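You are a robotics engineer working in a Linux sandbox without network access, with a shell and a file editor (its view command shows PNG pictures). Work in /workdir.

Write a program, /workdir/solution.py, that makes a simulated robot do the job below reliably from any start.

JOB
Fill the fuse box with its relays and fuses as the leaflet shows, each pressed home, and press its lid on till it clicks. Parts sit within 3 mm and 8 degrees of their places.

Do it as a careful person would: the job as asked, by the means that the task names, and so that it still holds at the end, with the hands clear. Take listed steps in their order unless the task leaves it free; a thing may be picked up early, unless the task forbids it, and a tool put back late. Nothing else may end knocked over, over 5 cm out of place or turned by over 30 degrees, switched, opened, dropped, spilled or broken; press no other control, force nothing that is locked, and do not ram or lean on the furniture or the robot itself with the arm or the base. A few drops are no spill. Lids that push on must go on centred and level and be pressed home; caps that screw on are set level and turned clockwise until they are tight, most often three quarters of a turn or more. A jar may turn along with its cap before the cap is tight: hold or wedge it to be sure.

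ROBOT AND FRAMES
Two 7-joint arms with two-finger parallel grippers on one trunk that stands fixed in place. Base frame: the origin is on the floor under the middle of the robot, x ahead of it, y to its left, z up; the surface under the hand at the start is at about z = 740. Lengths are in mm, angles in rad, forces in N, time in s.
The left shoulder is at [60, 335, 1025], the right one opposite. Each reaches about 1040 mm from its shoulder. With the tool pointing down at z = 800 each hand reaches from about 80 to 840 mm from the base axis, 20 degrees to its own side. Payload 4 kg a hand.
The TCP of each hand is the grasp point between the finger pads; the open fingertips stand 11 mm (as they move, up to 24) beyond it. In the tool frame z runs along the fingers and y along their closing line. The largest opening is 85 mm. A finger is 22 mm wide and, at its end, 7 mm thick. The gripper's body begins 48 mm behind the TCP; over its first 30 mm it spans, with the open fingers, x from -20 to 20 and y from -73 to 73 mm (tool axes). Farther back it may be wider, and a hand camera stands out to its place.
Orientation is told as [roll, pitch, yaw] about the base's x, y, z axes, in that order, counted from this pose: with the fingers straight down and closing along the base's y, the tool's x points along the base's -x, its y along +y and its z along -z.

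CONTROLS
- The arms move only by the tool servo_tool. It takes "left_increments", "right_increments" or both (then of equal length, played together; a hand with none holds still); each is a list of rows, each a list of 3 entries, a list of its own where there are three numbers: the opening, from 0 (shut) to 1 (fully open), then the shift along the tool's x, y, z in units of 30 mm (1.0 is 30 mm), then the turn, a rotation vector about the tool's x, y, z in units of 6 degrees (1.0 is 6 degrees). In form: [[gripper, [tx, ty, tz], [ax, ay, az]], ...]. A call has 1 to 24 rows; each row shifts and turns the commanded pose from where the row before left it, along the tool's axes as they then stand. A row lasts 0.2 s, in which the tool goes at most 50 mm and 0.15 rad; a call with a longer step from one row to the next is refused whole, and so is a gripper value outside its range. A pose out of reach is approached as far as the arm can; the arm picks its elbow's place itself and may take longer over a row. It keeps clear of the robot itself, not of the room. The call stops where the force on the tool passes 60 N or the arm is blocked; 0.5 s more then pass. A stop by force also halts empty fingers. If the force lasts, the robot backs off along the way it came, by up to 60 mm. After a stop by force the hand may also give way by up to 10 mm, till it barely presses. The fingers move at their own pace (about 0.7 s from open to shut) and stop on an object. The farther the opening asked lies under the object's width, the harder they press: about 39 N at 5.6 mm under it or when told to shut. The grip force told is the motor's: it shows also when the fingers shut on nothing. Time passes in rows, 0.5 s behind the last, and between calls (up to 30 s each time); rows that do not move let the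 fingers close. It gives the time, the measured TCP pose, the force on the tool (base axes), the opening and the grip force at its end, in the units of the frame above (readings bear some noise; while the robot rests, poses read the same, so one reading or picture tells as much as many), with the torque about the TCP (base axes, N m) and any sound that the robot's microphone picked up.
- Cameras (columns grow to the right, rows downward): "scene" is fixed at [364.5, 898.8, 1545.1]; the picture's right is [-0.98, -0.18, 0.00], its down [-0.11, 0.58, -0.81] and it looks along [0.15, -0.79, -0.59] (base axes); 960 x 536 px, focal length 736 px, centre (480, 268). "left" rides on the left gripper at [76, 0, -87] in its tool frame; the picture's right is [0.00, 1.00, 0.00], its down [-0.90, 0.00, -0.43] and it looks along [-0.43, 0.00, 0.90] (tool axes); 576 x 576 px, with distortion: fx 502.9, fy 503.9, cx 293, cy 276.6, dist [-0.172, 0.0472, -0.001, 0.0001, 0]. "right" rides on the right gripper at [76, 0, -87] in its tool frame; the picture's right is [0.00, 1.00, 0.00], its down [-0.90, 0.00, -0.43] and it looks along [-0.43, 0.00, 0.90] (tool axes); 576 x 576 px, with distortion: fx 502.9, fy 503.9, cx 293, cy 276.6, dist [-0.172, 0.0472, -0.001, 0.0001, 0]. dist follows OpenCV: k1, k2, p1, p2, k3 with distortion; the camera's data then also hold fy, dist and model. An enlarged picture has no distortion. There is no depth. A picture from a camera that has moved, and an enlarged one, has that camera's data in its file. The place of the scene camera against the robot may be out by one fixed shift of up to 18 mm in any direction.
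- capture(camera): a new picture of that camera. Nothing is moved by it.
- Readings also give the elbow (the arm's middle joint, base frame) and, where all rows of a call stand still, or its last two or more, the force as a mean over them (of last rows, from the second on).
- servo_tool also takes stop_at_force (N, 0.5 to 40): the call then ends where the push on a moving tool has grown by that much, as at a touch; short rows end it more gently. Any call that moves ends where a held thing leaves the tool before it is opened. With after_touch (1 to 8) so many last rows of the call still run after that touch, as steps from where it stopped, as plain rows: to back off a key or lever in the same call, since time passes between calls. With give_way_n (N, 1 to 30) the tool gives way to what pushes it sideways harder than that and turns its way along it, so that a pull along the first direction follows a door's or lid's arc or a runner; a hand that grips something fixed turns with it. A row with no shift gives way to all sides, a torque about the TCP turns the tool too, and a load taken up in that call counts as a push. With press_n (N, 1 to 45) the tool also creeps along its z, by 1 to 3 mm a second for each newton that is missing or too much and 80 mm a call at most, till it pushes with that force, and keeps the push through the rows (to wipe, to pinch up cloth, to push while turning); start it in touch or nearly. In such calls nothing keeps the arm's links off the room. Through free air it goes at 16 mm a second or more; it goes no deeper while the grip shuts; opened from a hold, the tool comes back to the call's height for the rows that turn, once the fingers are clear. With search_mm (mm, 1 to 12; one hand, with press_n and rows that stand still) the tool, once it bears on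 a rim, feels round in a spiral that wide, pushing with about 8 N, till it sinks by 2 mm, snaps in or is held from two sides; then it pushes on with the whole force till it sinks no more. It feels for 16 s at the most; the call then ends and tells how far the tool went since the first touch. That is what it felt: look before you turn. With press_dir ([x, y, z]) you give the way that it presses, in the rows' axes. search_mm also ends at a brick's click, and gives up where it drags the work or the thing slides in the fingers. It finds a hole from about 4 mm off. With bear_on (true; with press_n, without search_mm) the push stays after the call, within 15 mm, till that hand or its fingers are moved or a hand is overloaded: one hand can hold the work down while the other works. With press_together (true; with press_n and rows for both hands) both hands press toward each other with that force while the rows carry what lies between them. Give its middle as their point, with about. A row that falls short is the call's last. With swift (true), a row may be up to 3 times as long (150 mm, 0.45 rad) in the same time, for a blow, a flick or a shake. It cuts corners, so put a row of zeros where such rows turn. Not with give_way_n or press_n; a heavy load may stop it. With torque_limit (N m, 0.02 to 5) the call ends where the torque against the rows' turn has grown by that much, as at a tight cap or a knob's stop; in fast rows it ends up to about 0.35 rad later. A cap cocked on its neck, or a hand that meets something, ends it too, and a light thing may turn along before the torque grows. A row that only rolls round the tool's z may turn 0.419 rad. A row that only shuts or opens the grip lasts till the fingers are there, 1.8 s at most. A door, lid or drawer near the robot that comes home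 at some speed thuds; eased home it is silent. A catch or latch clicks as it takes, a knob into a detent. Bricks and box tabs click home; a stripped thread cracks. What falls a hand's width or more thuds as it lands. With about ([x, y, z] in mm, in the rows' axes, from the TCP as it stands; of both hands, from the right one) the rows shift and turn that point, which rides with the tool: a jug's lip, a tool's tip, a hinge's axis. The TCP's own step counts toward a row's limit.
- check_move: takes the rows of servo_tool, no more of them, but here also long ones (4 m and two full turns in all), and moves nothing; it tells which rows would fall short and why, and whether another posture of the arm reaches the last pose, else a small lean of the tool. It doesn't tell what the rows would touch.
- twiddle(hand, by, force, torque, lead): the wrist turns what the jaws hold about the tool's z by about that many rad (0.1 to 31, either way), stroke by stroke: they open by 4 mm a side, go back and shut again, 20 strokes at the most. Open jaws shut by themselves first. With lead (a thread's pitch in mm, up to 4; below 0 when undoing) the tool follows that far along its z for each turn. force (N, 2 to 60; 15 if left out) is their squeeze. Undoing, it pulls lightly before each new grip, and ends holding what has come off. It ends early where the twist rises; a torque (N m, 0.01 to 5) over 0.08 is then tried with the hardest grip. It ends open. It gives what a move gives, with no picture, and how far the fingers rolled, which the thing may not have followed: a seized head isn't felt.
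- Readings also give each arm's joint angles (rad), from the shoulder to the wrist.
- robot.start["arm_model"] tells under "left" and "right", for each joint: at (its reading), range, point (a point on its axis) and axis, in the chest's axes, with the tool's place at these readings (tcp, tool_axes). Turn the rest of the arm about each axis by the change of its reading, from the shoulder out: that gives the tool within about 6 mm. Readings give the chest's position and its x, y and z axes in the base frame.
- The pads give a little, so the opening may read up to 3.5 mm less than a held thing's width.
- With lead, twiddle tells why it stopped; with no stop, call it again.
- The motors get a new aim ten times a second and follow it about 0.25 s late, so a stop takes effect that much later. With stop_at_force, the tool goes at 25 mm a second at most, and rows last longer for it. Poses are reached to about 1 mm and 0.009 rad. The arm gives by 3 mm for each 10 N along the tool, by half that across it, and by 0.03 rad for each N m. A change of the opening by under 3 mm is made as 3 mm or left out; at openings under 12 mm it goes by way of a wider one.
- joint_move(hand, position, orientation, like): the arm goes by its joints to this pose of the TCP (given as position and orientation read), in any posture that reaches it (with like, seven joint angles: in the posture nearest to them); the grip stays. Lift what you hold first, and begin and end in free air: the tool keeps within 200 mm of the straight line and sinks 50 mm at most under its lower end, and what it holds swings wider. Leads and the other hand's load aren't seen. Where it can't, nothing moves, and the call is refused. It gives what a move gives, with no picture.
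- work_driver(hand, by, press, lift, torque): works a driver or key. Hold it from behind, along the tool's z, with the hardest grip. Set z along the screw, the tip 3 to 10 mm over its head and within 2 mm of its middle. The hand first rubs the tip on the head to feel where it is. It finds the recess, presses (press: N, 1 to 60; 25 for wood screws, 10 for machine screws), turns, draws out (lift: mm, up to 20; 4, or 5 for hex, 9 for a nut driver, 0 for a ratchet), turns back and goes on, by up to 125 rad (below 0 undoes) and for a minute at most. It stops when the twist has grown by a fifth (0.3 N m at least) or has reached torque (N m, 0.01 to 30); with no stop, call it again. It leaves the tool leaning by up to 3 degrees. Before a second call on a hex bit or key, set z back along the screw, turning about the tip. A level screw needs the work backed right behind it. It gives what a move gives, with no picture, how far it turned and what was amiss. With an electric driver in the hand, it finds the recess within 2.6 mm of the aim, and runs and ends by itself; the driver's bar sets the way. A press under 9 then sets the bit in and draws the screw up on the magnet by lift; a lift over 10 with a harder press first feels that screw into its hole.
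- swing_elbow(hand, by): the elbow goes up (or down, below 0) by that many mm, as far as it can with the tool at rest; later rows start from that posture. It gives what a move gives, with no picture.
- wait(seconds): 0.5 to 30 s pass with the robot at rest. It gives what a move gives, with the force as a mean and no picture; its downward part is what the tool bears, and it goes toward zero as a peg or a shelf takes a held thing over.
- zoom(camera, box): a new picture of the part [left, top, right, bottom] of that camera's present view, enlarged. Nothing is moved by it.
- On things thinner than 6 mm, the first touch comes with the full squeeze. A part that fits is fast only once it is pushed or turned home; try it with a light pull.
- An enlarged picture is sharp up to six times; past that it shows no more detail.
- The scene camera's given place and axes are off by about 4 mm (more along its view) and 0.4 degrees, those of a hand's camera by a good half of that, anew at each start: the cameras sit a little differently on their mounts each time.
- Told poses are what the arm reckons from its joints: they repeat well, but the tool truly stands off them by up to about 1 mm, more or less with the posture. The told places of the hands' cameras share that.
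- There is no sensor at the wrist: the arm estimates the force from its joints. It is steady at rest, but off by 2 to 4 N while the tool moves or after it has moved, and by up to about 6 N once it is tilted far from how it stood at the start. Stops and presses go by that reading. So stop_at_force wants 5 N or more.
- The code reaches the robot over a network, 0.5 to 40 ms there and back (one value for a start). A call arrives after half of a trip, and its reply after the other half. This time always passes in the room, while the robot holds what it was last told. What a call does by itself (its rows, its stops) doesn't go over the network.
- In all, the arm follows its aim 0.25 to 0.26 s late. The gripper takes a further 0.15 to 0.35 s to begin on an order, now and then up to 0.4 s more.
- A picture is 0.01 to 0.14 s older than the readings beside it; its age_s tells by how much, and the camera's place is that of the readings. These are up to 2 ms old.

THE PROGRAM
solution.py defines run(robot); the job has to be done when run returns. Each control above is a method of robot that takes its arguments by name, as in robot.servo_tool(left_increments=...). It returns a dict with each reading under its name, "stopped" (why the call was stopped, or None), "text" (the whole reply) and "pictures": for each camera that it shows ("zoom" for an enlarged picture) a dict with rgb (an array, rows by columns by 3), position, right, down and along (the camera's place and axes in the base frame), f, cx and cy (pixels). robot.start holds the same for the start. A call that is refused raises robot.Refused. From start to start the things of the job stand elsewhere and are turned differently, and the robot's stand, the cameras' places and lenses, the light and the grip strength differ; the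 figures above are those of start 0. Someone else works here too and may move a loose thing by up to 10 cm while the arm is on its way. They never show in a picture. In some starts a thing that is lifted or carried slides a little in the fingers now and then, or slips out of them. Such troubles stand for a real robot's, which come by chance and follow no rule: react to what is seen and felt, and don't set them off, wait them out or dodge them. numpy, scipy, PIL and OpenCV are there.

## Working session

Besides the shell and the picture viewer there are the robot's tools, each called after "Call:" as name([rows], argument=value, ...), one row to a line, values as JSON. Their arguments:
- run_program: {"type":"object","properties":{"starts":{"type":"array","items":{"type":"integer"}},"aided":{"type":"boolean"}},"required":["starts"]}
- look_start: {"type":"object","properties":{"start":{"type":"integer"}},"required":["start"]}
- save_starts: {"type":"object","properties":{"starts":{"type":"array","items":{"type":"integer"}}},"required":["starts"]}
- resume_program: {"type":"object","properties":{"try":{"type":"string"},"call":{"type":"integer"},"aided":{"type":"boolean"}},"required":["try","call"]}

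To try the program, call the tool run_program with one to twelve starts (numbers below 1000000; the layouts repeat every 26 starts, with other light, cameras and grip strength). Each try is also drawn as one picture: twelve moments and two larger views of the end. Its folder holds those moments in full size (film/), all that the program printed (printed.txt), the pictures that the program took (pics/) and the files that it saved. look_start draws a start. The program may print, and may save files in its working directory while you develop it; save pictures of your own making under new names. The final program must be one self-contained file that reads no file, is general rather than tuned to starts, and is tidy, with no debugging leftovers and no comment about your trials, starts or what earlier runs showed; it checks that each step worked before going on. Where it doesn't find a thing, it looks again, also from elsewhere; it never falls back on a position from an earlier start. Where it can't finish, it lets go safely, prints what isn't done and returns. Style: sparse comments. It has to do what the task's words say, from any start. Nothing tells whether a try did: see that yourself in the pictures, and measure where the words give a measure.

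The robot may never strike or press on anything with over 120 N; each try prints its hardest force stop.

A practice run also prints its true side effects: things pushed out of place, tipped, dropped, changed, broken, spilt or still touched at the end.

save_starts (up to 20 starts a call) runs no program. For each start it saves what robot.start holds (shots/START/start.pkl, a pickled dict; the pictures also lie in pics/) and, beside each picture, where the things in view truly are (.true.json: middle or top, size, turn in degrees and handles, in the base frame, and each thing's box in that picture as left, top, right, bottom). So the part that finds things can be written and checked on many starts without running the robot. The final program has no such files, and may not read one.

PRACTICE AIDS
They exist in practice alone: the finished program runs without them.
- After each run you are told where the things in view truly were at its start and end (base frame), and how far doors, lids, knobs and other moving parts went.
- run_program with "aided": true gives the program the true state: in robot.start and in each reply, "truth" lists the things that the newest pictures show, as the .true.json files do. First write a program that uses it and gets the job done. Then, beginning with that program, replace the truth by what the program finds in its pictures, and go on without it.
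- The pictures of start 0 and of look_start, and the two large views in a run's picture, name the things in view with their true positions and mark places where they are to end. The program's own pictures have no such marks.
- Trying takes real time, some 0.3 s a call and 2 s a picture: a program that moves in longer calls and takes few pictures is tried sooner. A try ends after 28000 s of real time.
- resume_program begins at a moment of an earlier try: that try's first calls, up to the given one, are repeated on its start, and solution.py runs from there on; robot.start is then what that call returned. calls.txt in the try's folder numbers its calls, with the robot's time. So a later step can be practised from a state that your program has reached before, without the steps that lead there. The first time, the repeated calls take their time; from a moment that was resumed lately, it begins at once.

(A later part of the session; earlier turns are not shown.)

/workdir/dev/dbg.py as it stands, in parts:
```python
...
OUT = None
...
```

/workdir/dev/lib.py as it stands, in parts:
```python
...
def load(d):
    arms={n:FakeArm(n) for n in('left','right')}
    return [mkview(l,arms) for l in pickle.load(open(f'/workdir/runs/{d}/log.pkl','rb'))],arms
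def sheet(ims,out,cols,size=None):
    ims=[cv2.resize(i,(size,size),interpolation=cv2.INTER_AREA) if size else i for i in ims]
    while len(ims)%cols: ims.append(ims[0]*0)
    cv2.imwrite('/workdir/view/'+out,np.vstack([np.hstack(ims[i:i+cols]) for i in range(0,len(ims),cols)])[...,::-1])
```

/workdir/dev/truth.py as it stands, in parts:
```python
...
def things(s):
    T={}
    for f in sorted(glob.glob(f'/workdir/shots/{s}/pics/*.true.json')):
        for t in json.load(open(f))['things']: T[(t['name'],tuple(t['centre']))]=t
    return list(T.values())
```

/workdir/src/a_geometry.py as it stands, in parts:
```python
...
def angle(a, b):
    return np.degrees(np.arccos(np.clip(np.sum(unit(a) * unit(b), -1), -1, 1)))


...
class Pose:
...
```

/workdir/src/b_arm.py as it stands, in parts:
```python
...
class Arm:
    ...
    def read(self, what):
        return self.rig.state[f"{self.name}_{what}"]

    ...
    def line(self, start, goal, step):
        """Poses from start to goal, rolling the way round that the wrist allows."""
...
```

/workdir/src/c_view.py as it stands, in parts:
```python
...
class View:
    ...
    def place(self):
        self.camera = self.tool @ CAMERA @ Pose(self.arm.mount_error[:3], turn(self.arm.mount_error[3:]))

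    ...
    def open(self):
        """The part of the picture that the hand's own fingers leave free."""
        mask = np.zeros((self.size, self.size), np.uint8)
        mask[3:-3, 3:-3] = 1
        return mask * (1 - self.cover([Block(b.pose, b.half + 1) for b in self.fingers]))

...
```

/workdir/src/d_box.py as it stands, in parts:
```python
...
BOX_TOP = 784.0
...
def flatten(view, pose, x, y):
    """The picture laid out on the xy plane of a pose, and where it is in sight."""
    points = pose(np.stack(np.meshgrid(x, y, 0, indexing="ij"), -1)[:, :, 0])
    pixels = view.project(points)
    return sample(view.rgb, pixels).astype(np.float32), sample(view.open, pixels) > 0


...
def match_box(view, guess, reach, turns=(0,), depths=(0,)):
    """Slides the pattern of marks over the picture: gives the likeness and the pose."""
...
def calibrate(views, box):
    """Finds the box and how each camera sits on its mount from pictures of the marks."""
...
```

```bash
cd /workdir && cat src/c_view.py src/d_box.py dev/dbg.py dev/s1.py dev/lib.py dev/truth.py
```

```text
# ---------------------------------------------------------------- pictures

def sample(image, pixels):
    flat = np.asarray(pixels, np.float32).reshape(-1, 2)
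    padded = np.resize(flat, (len(flat) // 1024 + 1, 1024, 2))
    values = cv2.remap(image, padded, None, cv2.INTER_LINEAR, borderMode=cv2.BORDER_REPLICATE)
    return values.reshape(-1, *image.shape[2:])[:len(flat)].reshape(*np.shape(pixels)[:-1], *image.shape[2:])


class View:
    def __init__(self, picture, arm):
        self.arm, self.rgb = arm, picture["rgb"]
        self.f, self.centre = picture["f"], np.array([picture["cx"], picture["cy"]]) - 0.5
        self.size = self.rgb.shape[0]
        self.tool = arm.pose
        self.fingers = [b.at(self.tool) for b in fingers(arm.width)]
        self.place()

    def place(self):
        self.camera = self.tool @ CAMERA @ Pose(self.arm.mount_error[:3], turn(self.arm.mount_error[3:]))

    @cached_property
    def tones(self):
        return np.sqrt(cv2.GaussianBlur(self.rgb.astype(np.float32), (0, 0), 0.8) + 10)

    @cached_property
    def open(self):
        """The part of the picture that the hand's own fingers leave free."""
        mask = np.zeros((self.size, self.size), np.uint8)
        mask[3:-3, 3:-3] = 1
        return mask * (1 - self.cover([Block(b.pose, b.half + 1) for b in self.fingers]))

    def cover(self, blocks):
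        mask = np.zeros((self.size, self.size), np.uint8)
        for b in blocks:
            pixels = np.clip(self.project(b.corners()), -3e4, 3e4)
            cv2.fillConvexPoly(mask, cv2.convexHull(np.round(pixels * 8).astype(np.int32)), 1, shift=3)
        return mask

    def project(self, points):
        v = (points - self.camera.p) @ self.camera.R
        return self.centre + self.f * v[..., :2] / np.maximum(v[..., 2:], 1e-3)

    def rays(self, pixels):
        xy = (np.asarray(pixels, float) - self.centre) / self.f
        return unit(np.concatenate([xy, np.ones_like(xy[..., :1])], -1) @ self.camera.R.T)

    def on_level(self, pixels, height):
        rays = self.rays(pixels)
        return self.camera.p + rays * (height - self.camera.p[2]) / np.minimum(rays[..., 2:], -1e-3)

    def scale(self, point):
        """Pixels to the millimetre at a point."""
        return self.f / np.maximum((point - self.camera.p) @ self.camera.R[:, 2], 1)

    def shows(self, points, screens=()):
        return (sample(self.open, self.project(points)) > 0) & ~hidden(self.camera.p, points, screens)

    def edges(self, points, along, reach, bright=None):
        """Seeks edges within reach (mm) of points: gives each one's pixel, way across and contrast."""
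        pixels = self.project(points)
        way = unit(self.project(points + 0.1 * along) - pixels)
        across = way[:, ::-1] * [-1, 1]
        span = max(2.0, reach * self.scale(points.mean(0)))
        steps = np.linspace(-span - 1, span + 1, 2 * int(min(span * 1.5, 24)) + 5)
        line = pixels[:, None] + across[:, None] * steps[:, None]
        profile = np.mean([sample(self.tones, line + k * way[:, None]) for k in (-1.5, 0, 1.5)], 0)
        slope = profile[:, 2:] - profile[:, :-2]
        if bright is None:
            slope = np.linalg.norm(slope, axis=-1)
        else:
            sense = np.sign(np.sum((self.project(points + 0.1 * bright) - pixels) * across, -1))
            slope = np.maximum(slope.max(-1) * (sense[:, None] > 0), -slope.min(-1) * (sense[:, None] < 0)).clip(0)
        steps, rows = steps[1:-1], np.arange(len(points))
        peaks = slope[:, 1:-1] * (slope[:, 1:-1] >= np.maximum(slope[:, :-2], slope[:, 2:]))
        best = 1 + np.argmax(np.sqrt(peaks) * np.exp(-0.5 * (steps[1:-1] / span) ** 2), 1)
        a, b, c = (slope[rows, best + k] for k in (-1, 0, 1))
        offset = steps[best] + (steps[1] - steps[0]) * np.clip(0.5 * (a - c) / np.minimum(a - 2 * b + c, -1e-6), -1, 1)
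        return pixels + across * offset[:, None], way, peaks[rows, best - 1]

    def planes(self, pixels, way):
        return unit(np.cross(self.rays(pixels), self.rays(pixels + way)))


def view_pose(target, azimuth, incline, distance, roll=0.0):
    """The tool pose whose camera faces the target, which shows above the fingers."""
    ray = spin(Z, azimuth) @ spin(Y, -incline) @ -Z
    R = frame(ray, spin(Z, azimuth) @ Y) @ spin(Z, roll) @ spin(X, -7)
    return Pose(target - distance * ray, R) @ CAMERA.inverse()


def solve(jacobian, misses, weights, prior_misses, prior_spread):
    """One weighted least-squares step with a Gaussian prior."""
    stiffness = np.diag(1 / np.square(prior_spread)) if np.ndim(prior_spread) == 1 else np.linalg.inv(prior_spread)
    weighted = jacobian.T * weights
    return -np.linalg.solve(weighted @ jacobian + stiffness, weighted @ misses + stiffness @ prior_misses)


def gap_between(pose, other):
    return np.r_[pose.p - other.p, turn_of(pose.R @ other.R.T)]


# ---------------------------------------------------------------- the fuse box

# Box frame: the middle of its top, x to the rear. Marks: middle and size of each printed tab and bar.
MARKS = ([(-60.5, y, 3.5, 14) for y in range(-75, 76, 25)] + [(-13, y, 1.8, 12) for y in (-76, 76)]
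         + [(27.5, y, 1.8, 22) for y in (-66, -22, 22, 66)])
BOX_TOP = 784.0


def outline(marks, pitch=1.5):
    """Points on the edges of flat rectangles, with the way along each edge and the way in."""
    rows = []
    for x, y, dx, dy in marks:
        for inward, along, depth, length in ((X, Y, dx, dy), (Y, X, dy, dx)):
            count = int((length - 1.5) / pitch) + 1
            for side, s in itertools.product((-1, 1), (np.arange(count) - (count - 1) / 2) * pitch):
                rows.append([[x, y, 0] + along * s - side * inward * depth / 2, along, side * inward])
    return np.array(rows).transpose(1, 0, 2)


MARK_EDGES = outline(MARKS)


def flatten(view, pose, x, y):
    """The picture laid out on the xy plane of a pose, and where it is in sight."""
    points = pose(np.stack(np.meshgrid(x, y, 0, indexing="ij"), -1)[:, :, 0])
    pixels = view.project(points)
    return sample(view.rgb, pixels).astype(np.float32), sample(view.open, pixels) > 0


def mark_pattern(x, y):
    pattern = np.zeros((len(x), len(y)), np.float32)
    for mx, my, dx, dy in MARKS:
        pattern += np.outer(np.clip(dx / 2 + 0.5 - np.abs(x - mx), 0, 1), np.clip(dy / 2 + 0.5 - np.abs(y - my), 0, 1))
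    return cv2.GaussianBlur(pattern, (0, 0), 1)


def match_box(view, guess, reach, turns=(0,), depths=(0,)):
    """Slides the pattern of marks over the picture: gives the likeness and the pose."""
    pattern = mark_pattern(np.arange(-64, 65), np.arange(-92, 93))
    found = []
    for degrees, depth in itertools.product(turns, depths):
        pose = Pose(guess.p + depth * unit(guess.p - view.camera.p), guess.R @ spin(Z, degrees))
        image, seen = flatten(view, pose, np.arange(-64 - reach, 65 + reach), np.arange(-92 - reach, 93 + reach))
        light = image.max(-1)
        light = np.where(seen, light, np.percentile(light, 25)).astype(np.float32)
        light = cv2.morphologyEx(light, cv2.MORPH_OPEN, np.ones((1, 9)))
        _, likeness, _, (j, i) = cv2.minMaxLoc(cv2.matchTemplate(light, pattern, cv2.TM_CCOEFF_NORMED))
        found.append((likeness, pose @ Pose([i - reach, j - reach, 0])))
    return max(found, key=lambda f: f[0])


def mark_edges(view, pose, reach, screens=()):
    points, along, inward = MARK_EDGES[:, view.shows(pose(MARK_EDGES[0]), screens)]
    if len(points) < 12:
        return np.zeros((0, 3)), np.zeros((0, 2)), np.zeros((0, 2))
    pixels, way, contrast = view.edges(pose(points), along @ pose.R.T, reach, inward @ pose.R.T)
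    clear = contrast > 0.4 * np.median(contrast) + 0.2
    return points[clear], pixels[clear], way[clear]


def fit_box(view, guess, spread, screens=()):
    """The pose near the guess that puts the marks where one picture shows them, and their edges."""
    pose = guess
    for reach in (1.6, 1.2, 0.8, 0.6):
        points, pixels, way = mark_edges(view, pose, reach, screens)
        planes = view.planes(pixels, way)
        for _ in range(3):
            world = pose(points)
            misses = np.sum(planes * (world - view.camera.p), -1)
            weights = 4 / (1 + (misses / (0.3 * reach)) ** 2)
            pose = pose.nudged(solve(np.c_[planes, np.cross(world - pose.p, planes)], misses, weights,
                                     gap_between(pose, guess), spread))
    good = np.abs(misses) < 0.4
    return pose, (points[good], pixels[good], way[good])


def calibrate(views, box):
    """Finds the box and how each camera sits on its mount from pictures of the marks."""
    sightings = []
    for view in views:
        if view.shows(box(MARK_EDGES[0])).mean() > 0.5 and angle(view.camera.p - box.p, Z) < 52:
            _, edges = fit_box(view, match_box(view, box, 14, (-0.7, 0, 0.7), range(-8, 9, 2))[1], np.array([3, 3, 3, 0.02, 0.02, 0.02]))
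            if len(edges[0]) > 0.4 * MARK_EDGES.shape[1]:
                sightings.append((view, *edges))
    arms = sorted({view.arm for view in views}, key=lambda arm: arm.name)
    if any(sum(view.arm is arm for view, *_ in sightings) < 3 for arm in arms):
        raise Trouble("the marks on the fuse box are not clear enough")
    level = Pose(box.p, frame(Z, box.R[:, 0]))
    spread = np.r_[50, 50, 5, 2e-4, 2e-4, 1, ([2] * 3 + [0.005] * 3) * len(arms)]
    for _ in range(6):
        rows, misses, weights = [], [], []
        for view, points, pixels, way in sightings:
            planes, world, first = view.planes(pixels, way), box(points), 6 + 6 * arms.index(view.arm)
            row = np.zeros((len(points), len(spread)))
            row[:, :6] = np.c_[planes, np.cross(world - box.p, planes)]
            row[:, first:first + 6] = -np.c_[planes @ view.camera.R, np.cross(world - view.camera.p, planes) @ view.camera.R]
            rows.append(row)
            misses.append(np.sum(planes * (world - view.camera.p), -1))
            weights.append(np.full(len(points), 60 / len(points)))
        step = solve(np.vstack(rows), np.concatenate(misses), np.concatenate(weights),
                     np.concatenate([gap_between(box, level)] + [arm.mount_error for arm in arms]), spread)
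        box = box.nudged(step[:6])
        for k, arm in enumerate(arms):
            arm.mount_error = arm.mount_error + step[6 + 6 * k:12 + 6 * k]
        for view in views:
            view.place()
    DEBUG("calibration", box.p, turn_of(box.R) * 1e3, [(a.name, a.mount_error * [1, 1, 1, 1e3, 1e3, 1e3]) for a in arms], [(s[0].arm.name[0], len(m), round(float(np.sqrt(np.mean(m ** 2))), 2)) for s, m in zip(sightings, misses)])
    return box


import pickle, time, sys
np.set_printoptions(precision=2, suppress=True, linewidth=220)
OUT = None
def DEBUG(*a):
    print(*a, file=OUT or sys.stdout, flush=True)
LOG = []
def keep(view, tag):
    LOG.append(dict(tag=tag, arm=view.arm.name, rgb=view.rgb, f=view.f, centre=view.centre, tool=(view.tool.p, view.tool.R), width=view.arm.width))
    return view


SURVEY = {"right": [(0, 0, 0, 18.5, 190), (-90, -100, 0, 20, 350), (70, -80, 0, 28, 350), (0, 0, -90, 18.5, 190), (60, -120, 180, 3, 350),
                    (60, 90, 180, 3, 340), (40, 70, 90, 25, 330), (-90, 100, 90, 28, 340), (0, 0, 90, 30, 200)],
          "left": [(-110, 240, 0, 22, 350), (70, 250, 0, 30, 350), (0, 30, -30, 42, 270), (70, 290, 180, 5, 330), (-70, 210, 180, 18, 330), 
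                   (60, 230, -80, 25, 330), (-100, 220, -80, 25, 330), (0, 30, -90, 30, 290), (0, 30, -60, 30, 240)]}
class Spy:
    def __init__(s, r): s.r = r
    def __getattr__(s, k): return getattr(s.r, k)
    def zoom(s, **k):
        a = s.r.zoom(**k); s.truth = a.get('truth'); return a
def run(robot):
    global OUT; OUT = open('debug.txt', 'w')
    robot = Spy(robot); rig = Rig(robot)
    v = keep(rig.right.look(), 'first')
    _, box = match_box(v, Pose([620, -150, BOX_TOP]), 200, range(-12, 13, 3))
    views = [v, keep(rig.left.look(), 'first')]
    parked = {rig.left: Pose([400, 330, 980], DOWN), rig.right: Pose([400, -380, 980], DOWN)}
    rig.left.move(parked[rig.left])
    seen = {}
    for arm in (rig.right, rig.left):
        for k, (dx, dy, az, inc, d) in enumerate(SURVEY[arm.name]):
            options = [(view_pose(box([dx, dy, -14]), az, inc, d, roll), abs(roll) / 400) for roll in ((0, 45, -45, 90, -90, 180) if k < 8 or arm is rig.right else (90, -90, -135))]
            pose = min(options, key=lambda o: arm.strain(o[0].p, o[0].R) + o[1])[0]
            ok = arm.move(pose, settle=2)
            DEBUG(arm.name, k, ok, rig.state['time'], pose.p, np.array(arm.posture(pose.p, pose.R)), arm.read('joint angles'))
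            v = keep(arm.look(), 'survey'); views.append(v)
            for t in list(robot.truth):
                c = np.array(t['centre'])
                if 'fuse box' in t['name'] or not v.shows(c + CORNERS * 12).all(): continue
                ray = unit(v.camera.p - c); old = seen.setdefault((t['name'], tuple((c / 8).round())), [])
                if angle(ray, Z) < 42 and sum(o[0] is arm for o in old) < 2 + (len(old) < 3) and all(angle(ray, o[1]) > 18 for o in old if o[0] is arm):
                    old.append((arm, ray)); keep(arm.look(c, 36), ('part', t))
        arm.move(arm.aim + [0, 0, max(0, 950 - arm.aim.p[2])], parked[arm])
    pickle.dump(LOG, open('log.pkl', 'wb'))
    box = calibrate(views, box)
import glob,sys,pickle,json
import numpy as np
np.set_printoptions(precision=2,suppress=True,linewidth=200)
for f in sorted(glob.glob('/workdir/src/*.py')): exec(compile(open(f).read(),f,'exec'))
sys.path.insert(0,'/workdir/dev')
from truth import things
class Rb: start=pickle.load(open('/workdir/shots/0/start.pkl','rb'))
exec(open('/workdir/dev/dbg.py').read())
def undist(p):
    K=np.array([[p['f'],0,p['cx']-.5],[0,p['fy'],p['cy']-.5],[0,0,1]]); K2=K.copy(); K2[1,1]=p['f']
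    q=dict(p); q['rgb']=cv2.undistort(p['rgb'],K,np.array(p['dist']),None,K2); return q
class FakeArm(Arm):
    def __init__(s,name): s.name=name; s.side=1 if name=='left' else -1; s.shoulder=np.array([60.,335*s.side,1025]); s.mount_error=np.zeros(6)
    pose=None; width=85
def mkview(l,arms):
    a=arms[l['arm']]; a.pose=Pose(*l['tool']); a.width=l['width']
    v=View(dict(rgb=l['rgb'],f=l['f'],cx=l['centre'][0]+.5,cy=l['centre'][1]+.5),a); v.tag=l['tag']
    return v
def load(d):
    arms={n:FakeArm(n) for n in('left','right')}
    return [mkview(l,arms) for l in pickle.load(open(f'/workdir/runs/{d}/log.pkl','rb'))],arms
def sheet(ims,out,cols,size=None):
    ims=[cv2.resize(i,(size,size),interpolation=cv2.INTER_AREA) if size else i for i in ims]
    while len(ims)%cols: ims.append(ims[0]*0)
    cv2.imwrite('/workdir/view/'+out,np.vstack([np.hstack(ims[i:i+cols]) for i in range(0,len(ims),cols)])[...,::-1])
import json,glob,numpy as np
def things(s):
    T={}
    for f in sorted(glob.glob(f'/workdir/shots/{s}/pics/*.true.json')):
        for t in json.load(open(f))['things']: T[(t['name'],tuple(t['centre']))]=t
    return list(T.values())
```

View /workdir/start0/pics/000_scene.png

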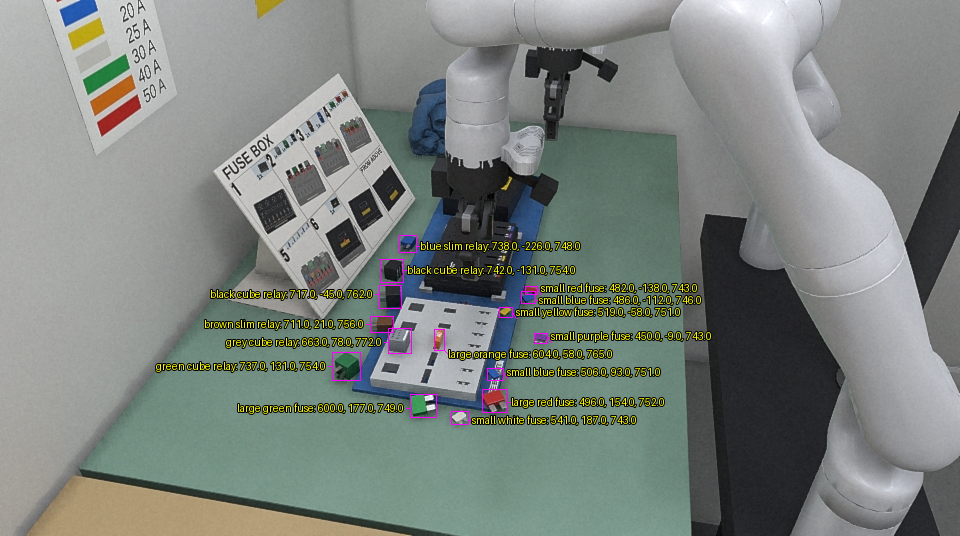

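```bash
cd /workdir && cat > /tmp/a.py <<'E'
exec(open('/workdir/dev/lib.py').read())
vs,arms=load('017_start2')
ims=[v.rgb for v in vs if v.tag in('first','survey')]
print(len(ims),len(vs))
sheet(ims,'a.png',5,384)
for t in things(2): print(t)
E
python /tmp/a.py
```

```text
20 77
{'name': 'black cube relay', 'centre': [739.0, -122.0, 754.0], 'size': [28.0, 28.0, 36.0], 'yaw': 39.0, 'tilt': 90, 'foot_top_z': [740.0, 768.0], 'box': [386, 225, 408, 248]}
{'name': 'green cube relay', 'centre': [705.0, 192.0, 762.0], 'size': [28.0, 28.0, 36.0], 'yaw': 7.0, 'tilt': 90, 'foot_top_z': [748.0, 776.0], 'box': [317, 357, 345, 388]}
{'name': 'black cube relay', 'centre': [746.0, -9.0, 754.0], 'size': [28.0, 28.0, 36.0], 'yaw': -169.0, 'tilt': 90, 'foot_top_z': [740.0, 768.0], 'box': [353, 266, 378, 290]}
{'name': 'grey cube relay', 'centre': [711.0, 93.0, 762.0], 'size': [28.0, 28.0, 36.0], 'yaw': -8.0, 'tilt': 90, 'foot_top_z': [748.0, 776.0], 'box': [345, 310, 372, 339]}
{'name': 'blue slim relay', 'centre': [697.0, -6.0, 756.0], 'size': [15.0, 23.0, 36.0], 'yaw': 29.0, 'tilt': 90, 'foot_top_z': [748.0, 763.0], 'box': [380, 277, 403, 293]}
{'name': 'brown slim relay', 'centre': [631.0, -17.0, 756.0], 'size': [15.0, 23.0, 36.0], 'yaw': -176.0, 'tilt': 90, 'foot_top_z': [748.0, 763.0], 'box': [418, 280, 442, 296]}
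{'name': 'large orange fuse', 'centre': [518.0, -14.0, 752.0], 'size': [29.0, 9.0, 34.0], 'yaw': 140.0, 'tilt': 90, 'foot_top_z': [748.0, 757.0], 'box': [481, 298, 508, 318]}
{'name': 'large red fuse', 'centre': [468.0, 265.0, 744.0], 'size': [29.0, 9.0, 34.0], 'yaw': 99.0, 'tilt': 90, 'foot_top_z': [740.0, 749.0], 'box': [455, 459, 485, 485]}
{'name': 'large green fuse', 'centre': [502.0, 75.0, 752.0], 'size': [29.0, 9.0, 34.0], 'yaw': 107.0, 'tilt': 90, 'foot_top_z': [748.0, 757.0], 'box': [477, 340, 500, 359]}
{'name': 'small red fuse', 'centre': [482.0, -34.0, 743.0], 'size': [5.0, 19.0, 19.0], 'yaw': -57.0, 'tilt': 90, 'foot_top_z': [740.0, 745.0], 'box': [513, 302, 526, 313]}
{'name': 'small blue fuse', 'centre': [459.0, 210.0, 743.0], 'size': [5.0, 19.0, 19.0], 'yaw': -33.0, 'tilt': 90, 'foot_top_z': [740.0, 745.0], 'box': [481, 430, 499, 448]}
{'name': 'small yellow fuse', 'centre': [457.0, 154.0, 743.0], 'size': [5.0, 19.0, 19.0], 'yaw': -107.0, 'tilt': 90, 'foot_top_z': [740.0, 745.0], 'box': [493, 397, 510, 413]}
{'name': 'small white fuse', 'centre': [481.0, 115.0, 743.0], 'size': [5.0, 19.0, 19.0], 'yaw': 129.0, 'tilt': 90, 'foot_top_z': [740.0, 745.0], 'box': [486, 371, 501, 385]}
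{'name': 'small red fuse', 'centre': [471.0, 29.0, 743.0], 'size': [5.0, 19.0, 19.0], 'yaw': -2.0, 'tilt': 90, 'foot_top_z': [740.0, 745.0], 'box': [509, 331, 523, 343]}
{'name': 'small purple fuse', 'centre': [588.0, 19.0, 768.0], 'size': [5.0, 19.0, 19.0], 'yaw': -77.0, 'tilt': 1, 'foot_top_z': [758.0, 777.0], 'box': [441, 299, 453, 307]}
{'name': 'small blue fuse', 'centre': [504.0, 163.0, 751.0], 'size': [5.0, 19.0, 19.0], 'yaw': -166.0, 'tilt': 90, 'foot_top_z': [748.0, 753.0], 'box': [462, 391, 476, 405]}
```

View /workdir/view/a.png

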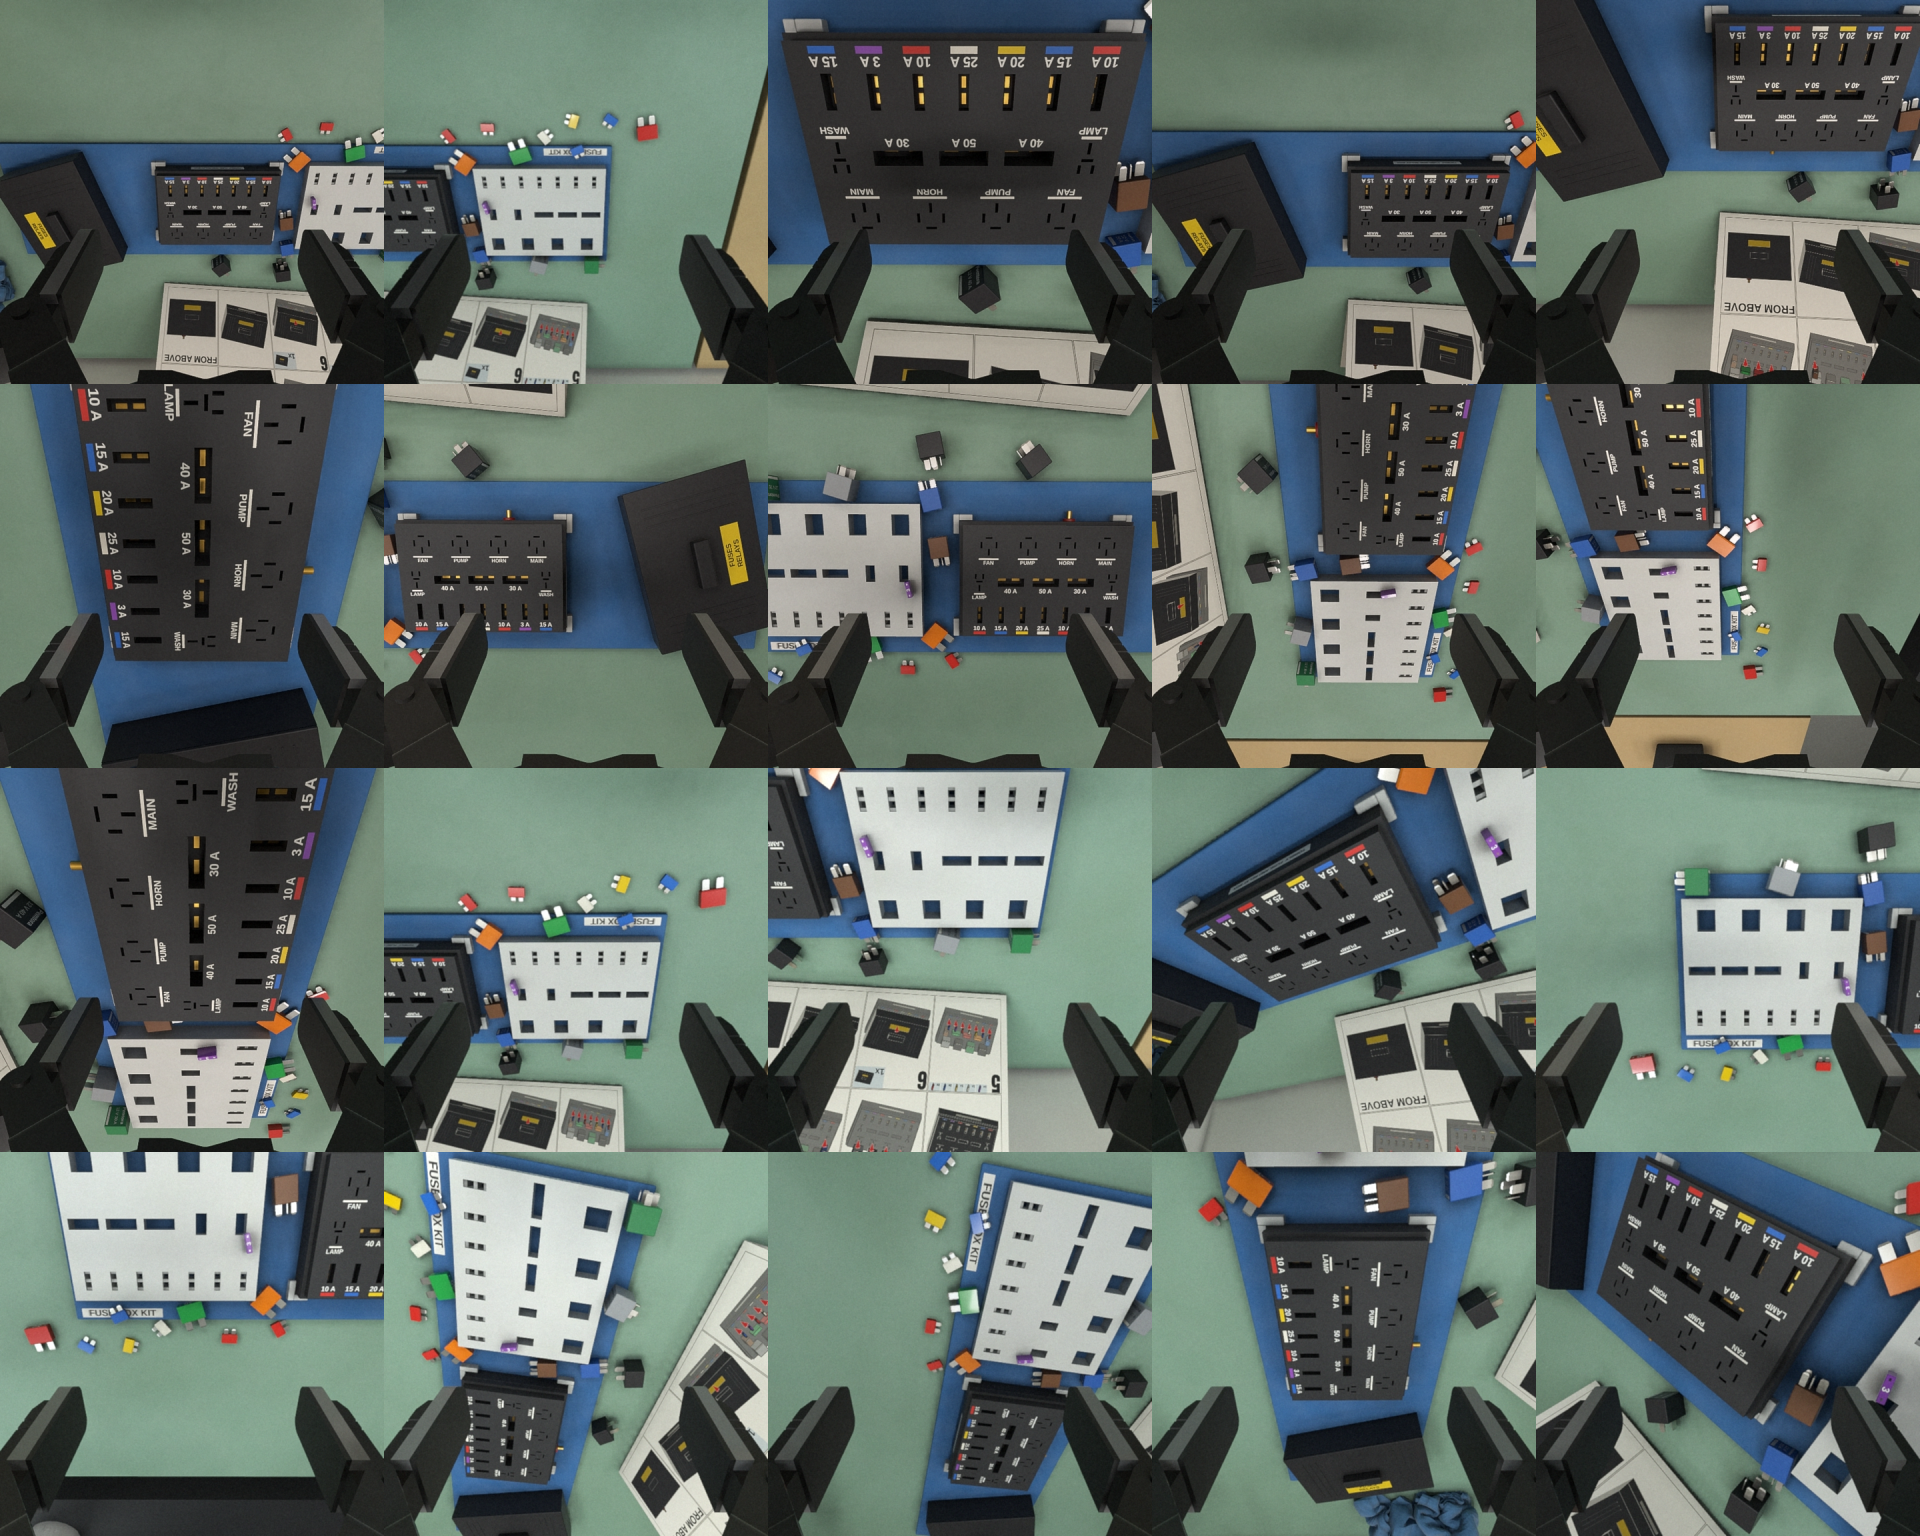

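```bash
cd /workdir && grep -c False runs/01[78]_start*/debug.txt | tr '\n' ' '; echo; for d in runs/01[78]_start*; do echo -n "$d "; tail -1 $d/debug.txt | sed 's/array//g' | cut -c1-330; done; grep False runs/01[78]_start*/debug.txt
```

```text
runs/017_start0/debug.txt:0 runs/017_start1/debug.txt:0 runs/017_start10/debug.txt:0 runs/017_start11/debug.txt:0 runs/017_start2/debug.txt:0 runs/017_start3/debug.txt:0 runs/017_start4/debug.txt:0 runs/017_start5/debug.txt:0 runs/017_start6/debug.txt:0 runs/017_start7/debug.txt:0 runs/017_start8/debug.txt:0 runs/017_start9/debug.txt:0 runs/018_start12/debug.txt:0 runs/018_start13/debug.txt:0 runs/018_start14/debug.txt:0 runs/018_start15/debug.txt:0 runs/018_start16/debug.txt:0 runs/018_start17/debug.txt:0 runs/018_start18/debug.txt:0 runs/018_start19/debug.txt:0 runs/018_start20/debug.txt:0 runs/018_start21/debug.txt:0 runs/018_start23/debug.txt:0 runs/018_start24/debug.txt:0 
runs/017_start0 calibration [ 598.61 -189.65  783.98] [ 0.01 -0.01 -0.64] [('left', ([ 2.41,  0.32, -0.65, -1.75, -0.05,  1.66])), ('right', ([-0.43,  0.55, -0.2 ,  3.75, -1.  , -0.56]))] [('r', 271, 0.23), ('r', 310, 0.12), ('r', 276, 0.38), ('r', 204, 0.23), ('r', 297, 0.18), ('r', 246, 0.33), ('r', 254, 0.2), ('r', 257, 0.14), ('r', 218, 0.2
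runs/017_start1 calibration [649.67 -90.76 785.21] [-0.01 -0.01 -0.2 ] [('left', ([-4.22,  1.86, -2.12,  8.05, 11.21, -5.3 ])), ('right', ([-1.23,  0.75,  2.33, -0.64, -1.28,  0.1 ]))] [('r', 223, 0.45), ('r', 310, 0.23), ('r', 267, 0.26), ('r', 309, 0.15), ('r', 297, 0.18), ('r', 242, 0.31), ('r', 244, 0.32), ('r', 283, 0.17), ('r', 218, 0.18)
runs/017_start10 calibration [649.47 -90.29 784.16] [-0.02 -0.01  0.86] [('left', ([-1.62,  0.18, -3.35,  3.04,  1.95, -2.04])), ('right', ([-0.09,  1.04,  1.12, -0.75, -3.29,  1.47]))] [('r', 296, 0.24), ('r', 126, 0.42), ('r', 244, 0.32), ('r', 280, 0.38), ('r', 144, 0.43), ('r', 150, 0.42), ('r', 233, 0.26), ('r', 162, 0.34), ('r', 287, 0.36)
runs/017_start11 calibration [598.72 -90.15 785.41] [-0.01 -0.04  0.42] [('left', ([ 0.04, -0.31,  0.04, -0.63,  1.66, -4.82])), ('right', ([-0.32,  1.37,  0.7 ,  1.7 , -1.86, -1.8 ]))] [('r', 186, 0.51), ('r', 310, 0.15), ('r', 250, 0.29), ('r', 309, 0.15), ('r', 295, 0.16), ('r', 242, 0.2), ('r', 251, 0.25), ('r', 250, 0.2), ('r', 217, 0.19), 
runs/017_start2 calibration [ 599.8  -138.73  785.63] [ 0.02 -0.03  0.81] [('left', ([ 1.26,  1.55,  2.49,  7.51,  4.82, -1.51])), ('right', ([-2.02, -0.22, -6.5 , -3.64, -0.2 , -2.82]))] [('r', 195, 0.62), ('r', 310, 0.22), ('r', 218, 0.4), ('r', 304, 0.29), ('r', 310, 0.34), ('r', 222, 0.32), ('r', 242, 0.25), ('r', 249, 0.29), ('r', 214, 0.3
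runs/017_start3 calibration [ 598.85 -189.94  784.4 ] [-0.01 -0.01 -0.37] [('left', ([-1.71,  1.49, -1.14,  0.87, -0.6 ,  1.5 ])), ('right', ([ 0.29,  2.37, -1.71, -1.39,  0.  , -0.98]))] [('r', 233, 0.31), ('r', 310, 0.14), ('r', 246, 0.23), ('r', 204, 0.23), ('r', 282, 0.16), ('r', 253, 0.23), ('r', 254, 0.24), ('r', 252, 0.17), ('r', 217, 0.
runs/017_start4 calibration [ 598.94 -189.78  784.25] [ 0.01 -0.01  0.76] [('left', ([ 0.75,  0.92, -3.08, -1.64, -0.39, -1.1 ])), ('right', ([-2.02,  0.79,  0.38, -2.18, -0.69, -0.53]))] [('r', 292, 0.27), ('r', 139, 0.61), ('r', 158, 0.4), ('r', 282, 0.27), ('r', 149, 0.4), ('r', 178, 0.39), ('r', 202, 0.27), ('r', 161, 0.32), ('r', 291, 0.24
runs/017_start5 calibration [ 650.   -190.09  784.14] [ 0.01 -0.01  0.46] [('left', ([ 1.05, -0.55,  6.2 ,  2.04,  2.51, -2.18])), ('right', ([ 2.14, -0.47,  0.5 , -2.94,  1.49, -2.05]))] [('r', 239, 0.43), ('r', 269, 0.15), ('r', 284, 0.38), ('r', 204, 0.23), ('r', 284, 0.22), ('r', 241, 0.22), ('r', 258, 0.27), ('r', 297, 0.35), ('r', 222, 0.
runs/017_start6 calibration [ 649.45 -139.39  785.2 ] [-0.   -0.02  1.23] [('left', ([ 2.28,  1.32, -1.11, -0.37,  2.43, -0.44])), ('right', ([-0.44,  0.22, -0.78, -0.7 , -0.66, -0.41]))] [('r', 240, 0.4), ('r', 273, 0.21), ('r', 270, 0.28), ('r', 203, 0.28), ('r', 299, 0.14), ('r', 245, 0.17), ('r', 253, 0.22), ('r', 288, 0.24), ('r', 216, 0.2
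runs/017_start7 calibration [599.18 -89.78 784.65] [ 0.   -0.04 -0.71] [('left', ([ 1.4 , -1.39,  5.13,  0.52, -3.06,  0.85])), ('right', ([-0.06,  0.68,  0.45,  1.26, -3.65,  2.57]))] [('r', 162, 0.64), ('r', 307, 0.27), ('r', 177, 0.46), ('r', 276, 0.25), ('r', 292, 0.21), ('r', 192, 0.29), ('r', 196, 0.33), ('r', 231, 0.28), ('r', 188, 0.38)
runs/017_start8 calibration [647.67 -90.32 783.06] [-0.03 -0.02  1.27] [('left', ([-0.84, -0.72,  3.59, -6.85, -5.54,  2.68])), ('right', ([-0.27, -2.93,  0.85, -0.91, -1.17, -0.72]))] [('r', 267, 0.33), ('r', 310, 0.18), ('r', 250, 0.33), ('r', 310, 0.21), ('r', 299, 0.28), ('r', 236, 0.26), ('r', 252, 0.33), ('r', 285, 0.24), ('r', 217, 0.39)
runs/017_start9 calibration [598.83 -89.3  784.85] [-0.   -0.02  2.19] [('left', ([ 0.35, -2.11, -3.02,  1.97, -1.39, -0.87])), ('right', ([ 1.73, -0.22,  2.75, -1.51,  2.64, -6.92]))] [('r', 200, 0.41), ('r', 310, 0.14), ('r', 262, 0.25), ('r', 307, 0.2), ('r', 272, 0.13), ('r', 242, 0.17), ('r', 261, 0.27), ('r', 258, 0.17), ('r', 218, 0.17),
runs/018_start12 calibration [ 598.52 -140.08  783.96] [-0.   -0.02 -1.02] [('left', ([ 0.1 , -1.5 ,  7.08,  0.94, -3.51,  0.56])), ('right', ([-0.82,  0.71,  0.58, -0.82, -2.14, -3.95]))] [('r', 225, 0.43), ('r', 310, 0.17), ('r', 242, 0.33), ('r', 308, 0.18), ('r', 295, 0.16), ('r', 243, 0.21), ('r', 243, 0.24), ('r', 247, 0.26), ('r', 215, 0.
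runs/018_start13 calibration [ 649.55 -140.52  784.43] [-0.01 -0.01 -0.11] [('left', ([ 3.05, -0.06,  2.03, -1.52,  5.17,  2.31])), ('right', ([-0.91,  2.08,  0.54,  3.06, -3.62,  1.28]))] [('r', 268, 0.19), ('r', 200, 0.39), ('r', 188, 0.39), ('r', 294, 0.19), ('r', 200, 0.25), ('r', 176, 0.43), ('r', 264, 0.3), ('r', 200, 0.26), ('r', 291, 0.1
runs/018_start14 calibration [ 599.42 -239.31  784.31] [ 0.01 -0.02  0.48] [('left', ([-0.31, -1.9 , -5.45,  3.07, -0.68, -2.45])), ('right', ([-0.98,  0.95,  0.63,  5.37,  3.6 ,  6.61]))] [('r', 165, 0.57), ('r', 265, 0.29), ('r', 197, 0.44), ('r', 179, 0.25), ('r', 281, 0.27), ('r', 199, 0.28), ('r', 195, 0.45), ('r', 237, 0.23), ('r', 189, 0.
runs/018_start15 calibration [599.06 -90.3  783.71] [-0.01 -0.02  0.05] [('left', ([-0.21,  1.65, -0.84, -0.25,  2.58,  2.63])), ('right', ([ 0.74,  0.77,  2.18, -0.18,  2.28,  0.55]))] [('r', 217, 0.52), ('r', 310, 0.16), ('r', 250, 0.37), ('r', 305, 0.29), ('r', 275, 0.16), ('r', 237, 0.27), ('r', 247, 0.24), ('r', 248, 0.32), ('r', 213, 0.3),
runs/018_start16 calibration [ 649.35 -189.43  783.78] [-0.   -0.02  0.23] [('left', ([ 0.86, -0.54, -2.2 , -3.6 , -2.4 , -0.18])), ('right', ([ 1.52, -1.63,  1.39,  1.97, -3.46, -0.82]))] [('r', 154, 0.49), ('r', 261, 0.16), ('r', 258, 0.31), ('r', 199, 0.27), ('r', 299, 0.17), ('r', 227, 0.22), ('r', 242, 0.25), ('r', 286, 0.23), ('r', 218, 0.
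runs/018_start17 calibration [ 599.03 -140.01  784.17] [-0.   -0.01  1.84] [('left', ([ 0.12,  0.48,  3.34, -1.78, -2.23, -5.96])), ('right', ([ 0.72, -0.83,  4.89,  1.56,  3.8 , -2.74]))] [('r', 202, 0.51), ('r', 296, 0.25), ('r', 257, 0.46), ('r', 264, 0.28), ('r', 150, 0.42), ('r', 178, 0.49), ('r', 204, 0.32), ('r', 170, 0.41), ('r', 293, 0.
runs/018_start18 calibration [ 648.82 -190.13  784.77] [ 0.01 -0.   -0.44] [('left', ([ 1.14,  0.6 ,  0.19,  0.35, -1.13, -3.88])), ('right', ([ 0.08,  1.68,  0.42, -2.64, -0.92,  1.18]))] [('r', 274, 0.2), ('r', 232, 0.34), ('r', 195, 0.22), ('r', 289, 0.21), ('r', 230, 0.24), ('r', 231, 0.26), ('r', 284, 0.24), ('r', 210, 0.25), ('r', 302, 0.1
runs/018_start19 calibration [ 598.79 -140.17  784.35] [-0.01 -0.03  0.05] [('left', ([ 2.3 ,  0.02,  4.17,  0.06,  4.47, -1.55])), ('right', ([ 0.79, -1.03, -4.82, -0.04, -4.05, -0.66]))] [('r', 237, 0.33), ('r', 310, 0.19), ('r', 228, 0.28), ('r', 309, 0.2), ('r', 307, 0.13), ('r', 241, 0.23), ('r', 254, 0.25), ('r', 259, 0.2), ('r', 221, 0.27
runs/018_start20 calibration [ 599.19 -189.96  784.15] [-0.   -0.02  1.05] [('left', ([2.06, 0.11, 3.34, 3.78, 6.75, 0.35])), ('right', ([ 0.22,  0.01,  2.48, -0.12,  5.97,  2.02]))] [('r', 251, 0.41), ('r', 310, 0.16), ('r', 234, 0.39), ('r', 198, 0.24), ('r', 280, 0.21), ('r', 235, 0.24), ('r', 244, 0.22), ('r', 247, 0.18), ('r', 215, 0.26), (
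runs/018_start21 calibration [649.48 -89.07 785.  ] [ 0.   -0.03  2.27] [('left', ([ 0.88, -0.56, -2.97,  2.46,  2.17, -1.93])), ('right', ([-0.75, -1.81,  4.4 ,  3.08, -0.3 , -3.34]))] [('r', 186, 0.57), ('r', 310, 0.16), ('r', 229, 0.29), ('r', 305, 0.27), ('r', 299, 0.16), ('r', 226, 0.22), ('r', 293, 0.26), ('r', 282, 0.17), ('r', 216, 0.22)
runs/018_start23 calibration [ 598.18 -189.53  784.67] [ 0.01 -0.03 -1.29] [('left', ([ 0.41,  0.01, -4.74, -0.73, -1.78,  1.43])), ('right', ([ 1.71, -1.76, -0.04,  1.1 , -0.38, -0.74]))] [('r', 228, 0.45), ('r', 310, 0.22), ('r', 216, 0.41), ('r', 198, 0.34), ('r', 293, 0.25), ('r', 222, 0.26), ('r', 237, 0.4), ('r', 259, 0.4), ('r', 215, 0.33
runs/018_start24 calibration [ 598.77 -240.    784.07] [-0.01 -0.02  0.17] [('left', ([ 0.9 ,  1.13, -4.98, -0.72,  0.23,  4.88])), ('right', ([ 0.92,  0.78,  0.28,  2.14,  0.19, -2.13]))] [('r', 264, 0.27), ('r', 267, 0.23), ('r', 270, 0.31), ('r', 204, 0.34), ('r', 288, 0.19), ('r', 237, 0.23), ('r', 247, 0.29), ('r', 252, 0.27), ('r', 216, 0.
```

```bash
cd /workdir && cat > dev/cal.py <<'E'
exec(open('/workdir/dev/lib.py').read())
import os
RUNS={int(d.split('start')[1]):os.path.basename(d) for d in glob.glob('/workdir/runs/01[78]_start*')}
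def loadcal(s):
    vs,arms=load(RUNS[s])
    f=f'/tmp/cal{s}.pkl'
    if not os.path.exists(f):
        _,box=match_box(vs[0],Pose([620,-150,BOX_TOP]),200,range(-12,13,3))
        box=calibrate([v for v in vs if v.tag in('first','survey')],box)
        pickle.dump((box.p,box.R,{n:a.mount_error for n,a in arms.items()}),open(f,'wb'))
    p,R,m=pickle.load(open(f,'rb'))
    for n in m: arms[n].mount_error=m[n]
    for v in vs: v.place()
    return vs,arms,Pose(p,R)
def ortho(vs,pose,xr,yr,k):
    x=np.arange(xr[1],xr[0],-1/k); y=np.arange(yr[1],yr[0],-1/k)
    ims=[]
    for v in vs:
        im,seen=flatten(v,pose,x,y); im[~seen]=np.nan; ims.append(im)
    import warnings
    with warnings.catch_warnings():
        warnings.simplefilter('ignore'); im=np.nan_to_num(np.nanmedian(ims,0)).astype(np.uint8).copy()
    for xx in range(-1000,1000,10):
        if xr[0]<xx<=xr[1]:
            i=int((xr[1]-xx)*k); cv2.line(im,(0,i),(12 if xx%50 else 24,i),(255,255,0)); 
            if xx%20==0: cv2.putText(im,str(xx),(26,i+4),0,.4,(255,255,0))
        if yr[0]<xx<=yr[1]:
            j=int((yr[1]-xx)*k); cv2.line(im,(j,0),(j,12 if xx%50 else 24),(255,255,0)); 
            if xx%20==0: cv2.putText(im,str(xx),(j-12,38),0,.4,(255,255,0))
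    return im
E
cat > /tmp/a.py <<'E'
exec(open('/workdir/dev/cal.py').read())
vs,arms,box=loadcal(2)
S=[v for v in vs if v.tag in('first','survey')]
P=Pose(box.p*[1,1,0]+[0,0,765],box.R)
im=ortho(S,P,(-110,110),(120,380),5)
sheet([im],'a.png',1)
T=json.load(open('/workdir/shots/2/pics/000_scene.true.json'))
print([ (t['name'],t['centre'],t['size']) for t in T['things'] if 'fuse ' in t['name'][:5] or 'lid' in t['name']], T.keys())
E
python /tmp/a.py
```

```text
calibration [ 599.8  -138.73  785.63] [ 0.02 -0.03  0.81] [('left', array([ 1.26,  1.55,  2.49,  7.51,  4.82, -1.51])), ('right', array([-2.02, -0.22, -6.5 , -3.64, -0.2 , -2.82]))] [('r', 195, 0.62), ('r', 310, 0.22), ('r', 218, 0.4), ('r', 304, 0.29), ('r', 310, 0.34), ('r', 222, 0.32), ('r', 242, 0.25), ('r', 249, 0.29), ('r', 214, 0.35), ('r', 308, 0.16), ('l', 249, 0.43), ('l', 270, 0.57), ('l', 291, 0.52)]
[] dict_keys(['time_s', 'things'])
```

View /workdir/view/a.png

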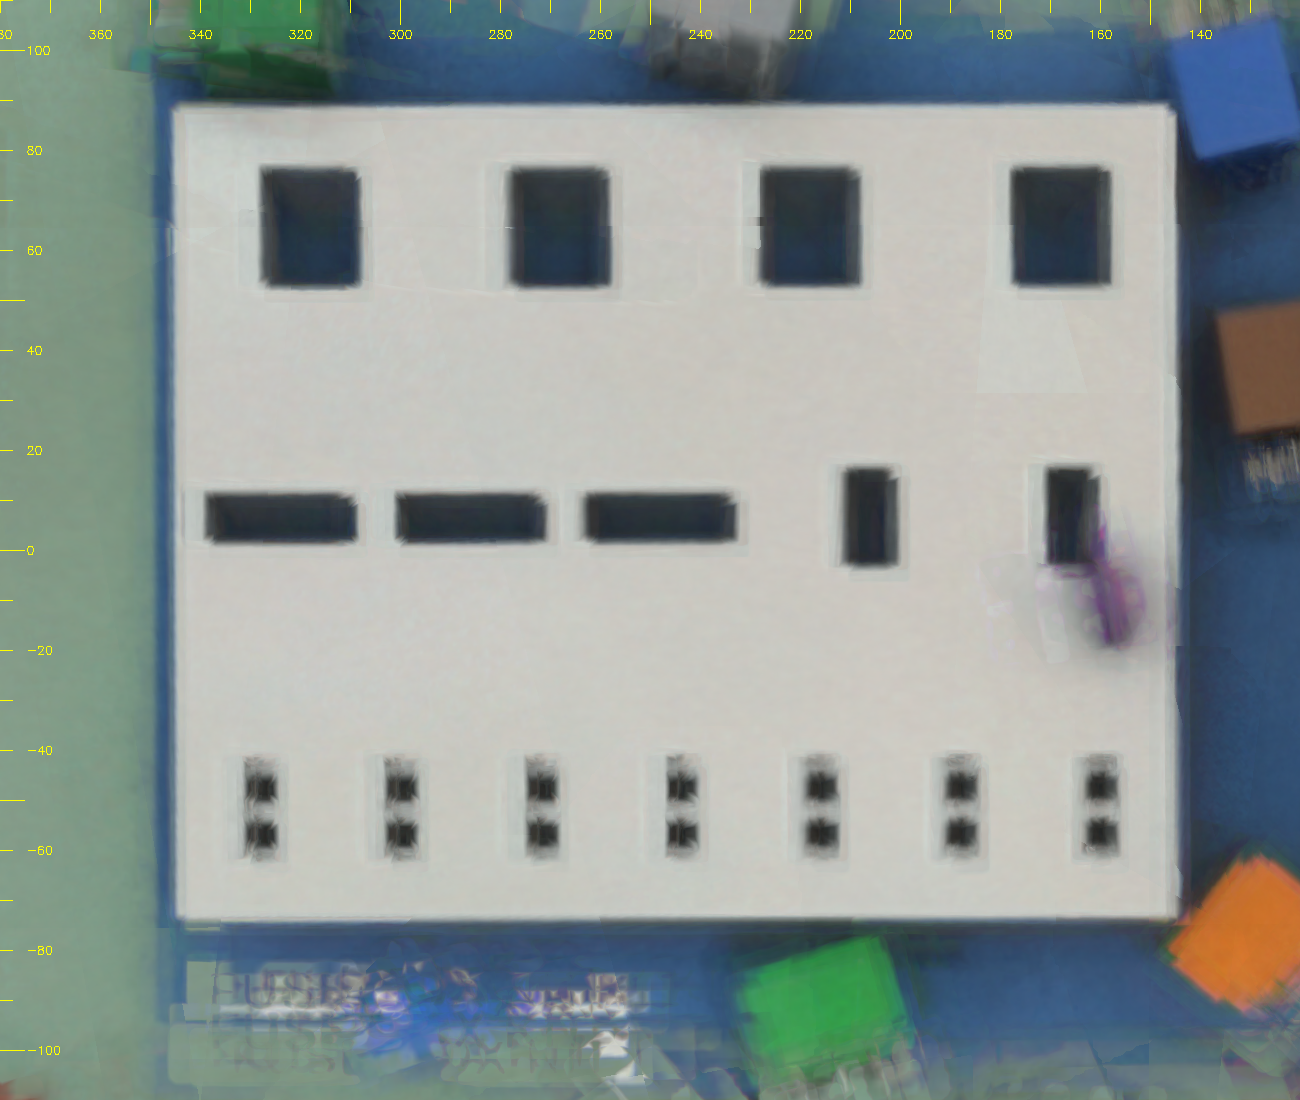

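```bash
cd /workdir && cat > /tmp/a.py <<'E'
exec(open('/workdir/dev/cal.py').read())
import io; OUT=io.StringIO()
ims=[]
for s in sorted(RUNS):
    vs,arms,box=loadcal(s)
    S=[v for v in vs if v.tag in('first','survey') and angle(-v.camera.R[:,2],Z)<28]
    P=Pose(box.p*[1,1,0]+[0,0,756],box.R)
    ims.append(ortho(S,P,(-200,220),(-400,440),0.57))
    cv2.putText(ims[-1],str(s),(5,230),0,.8,(255,255,255),2)
sheet(ims,'a.png',4)
E
time python /tmp/a.py
```

```text
real	0m54.821s
user	0m55.748s
sys	0m1.184s
```

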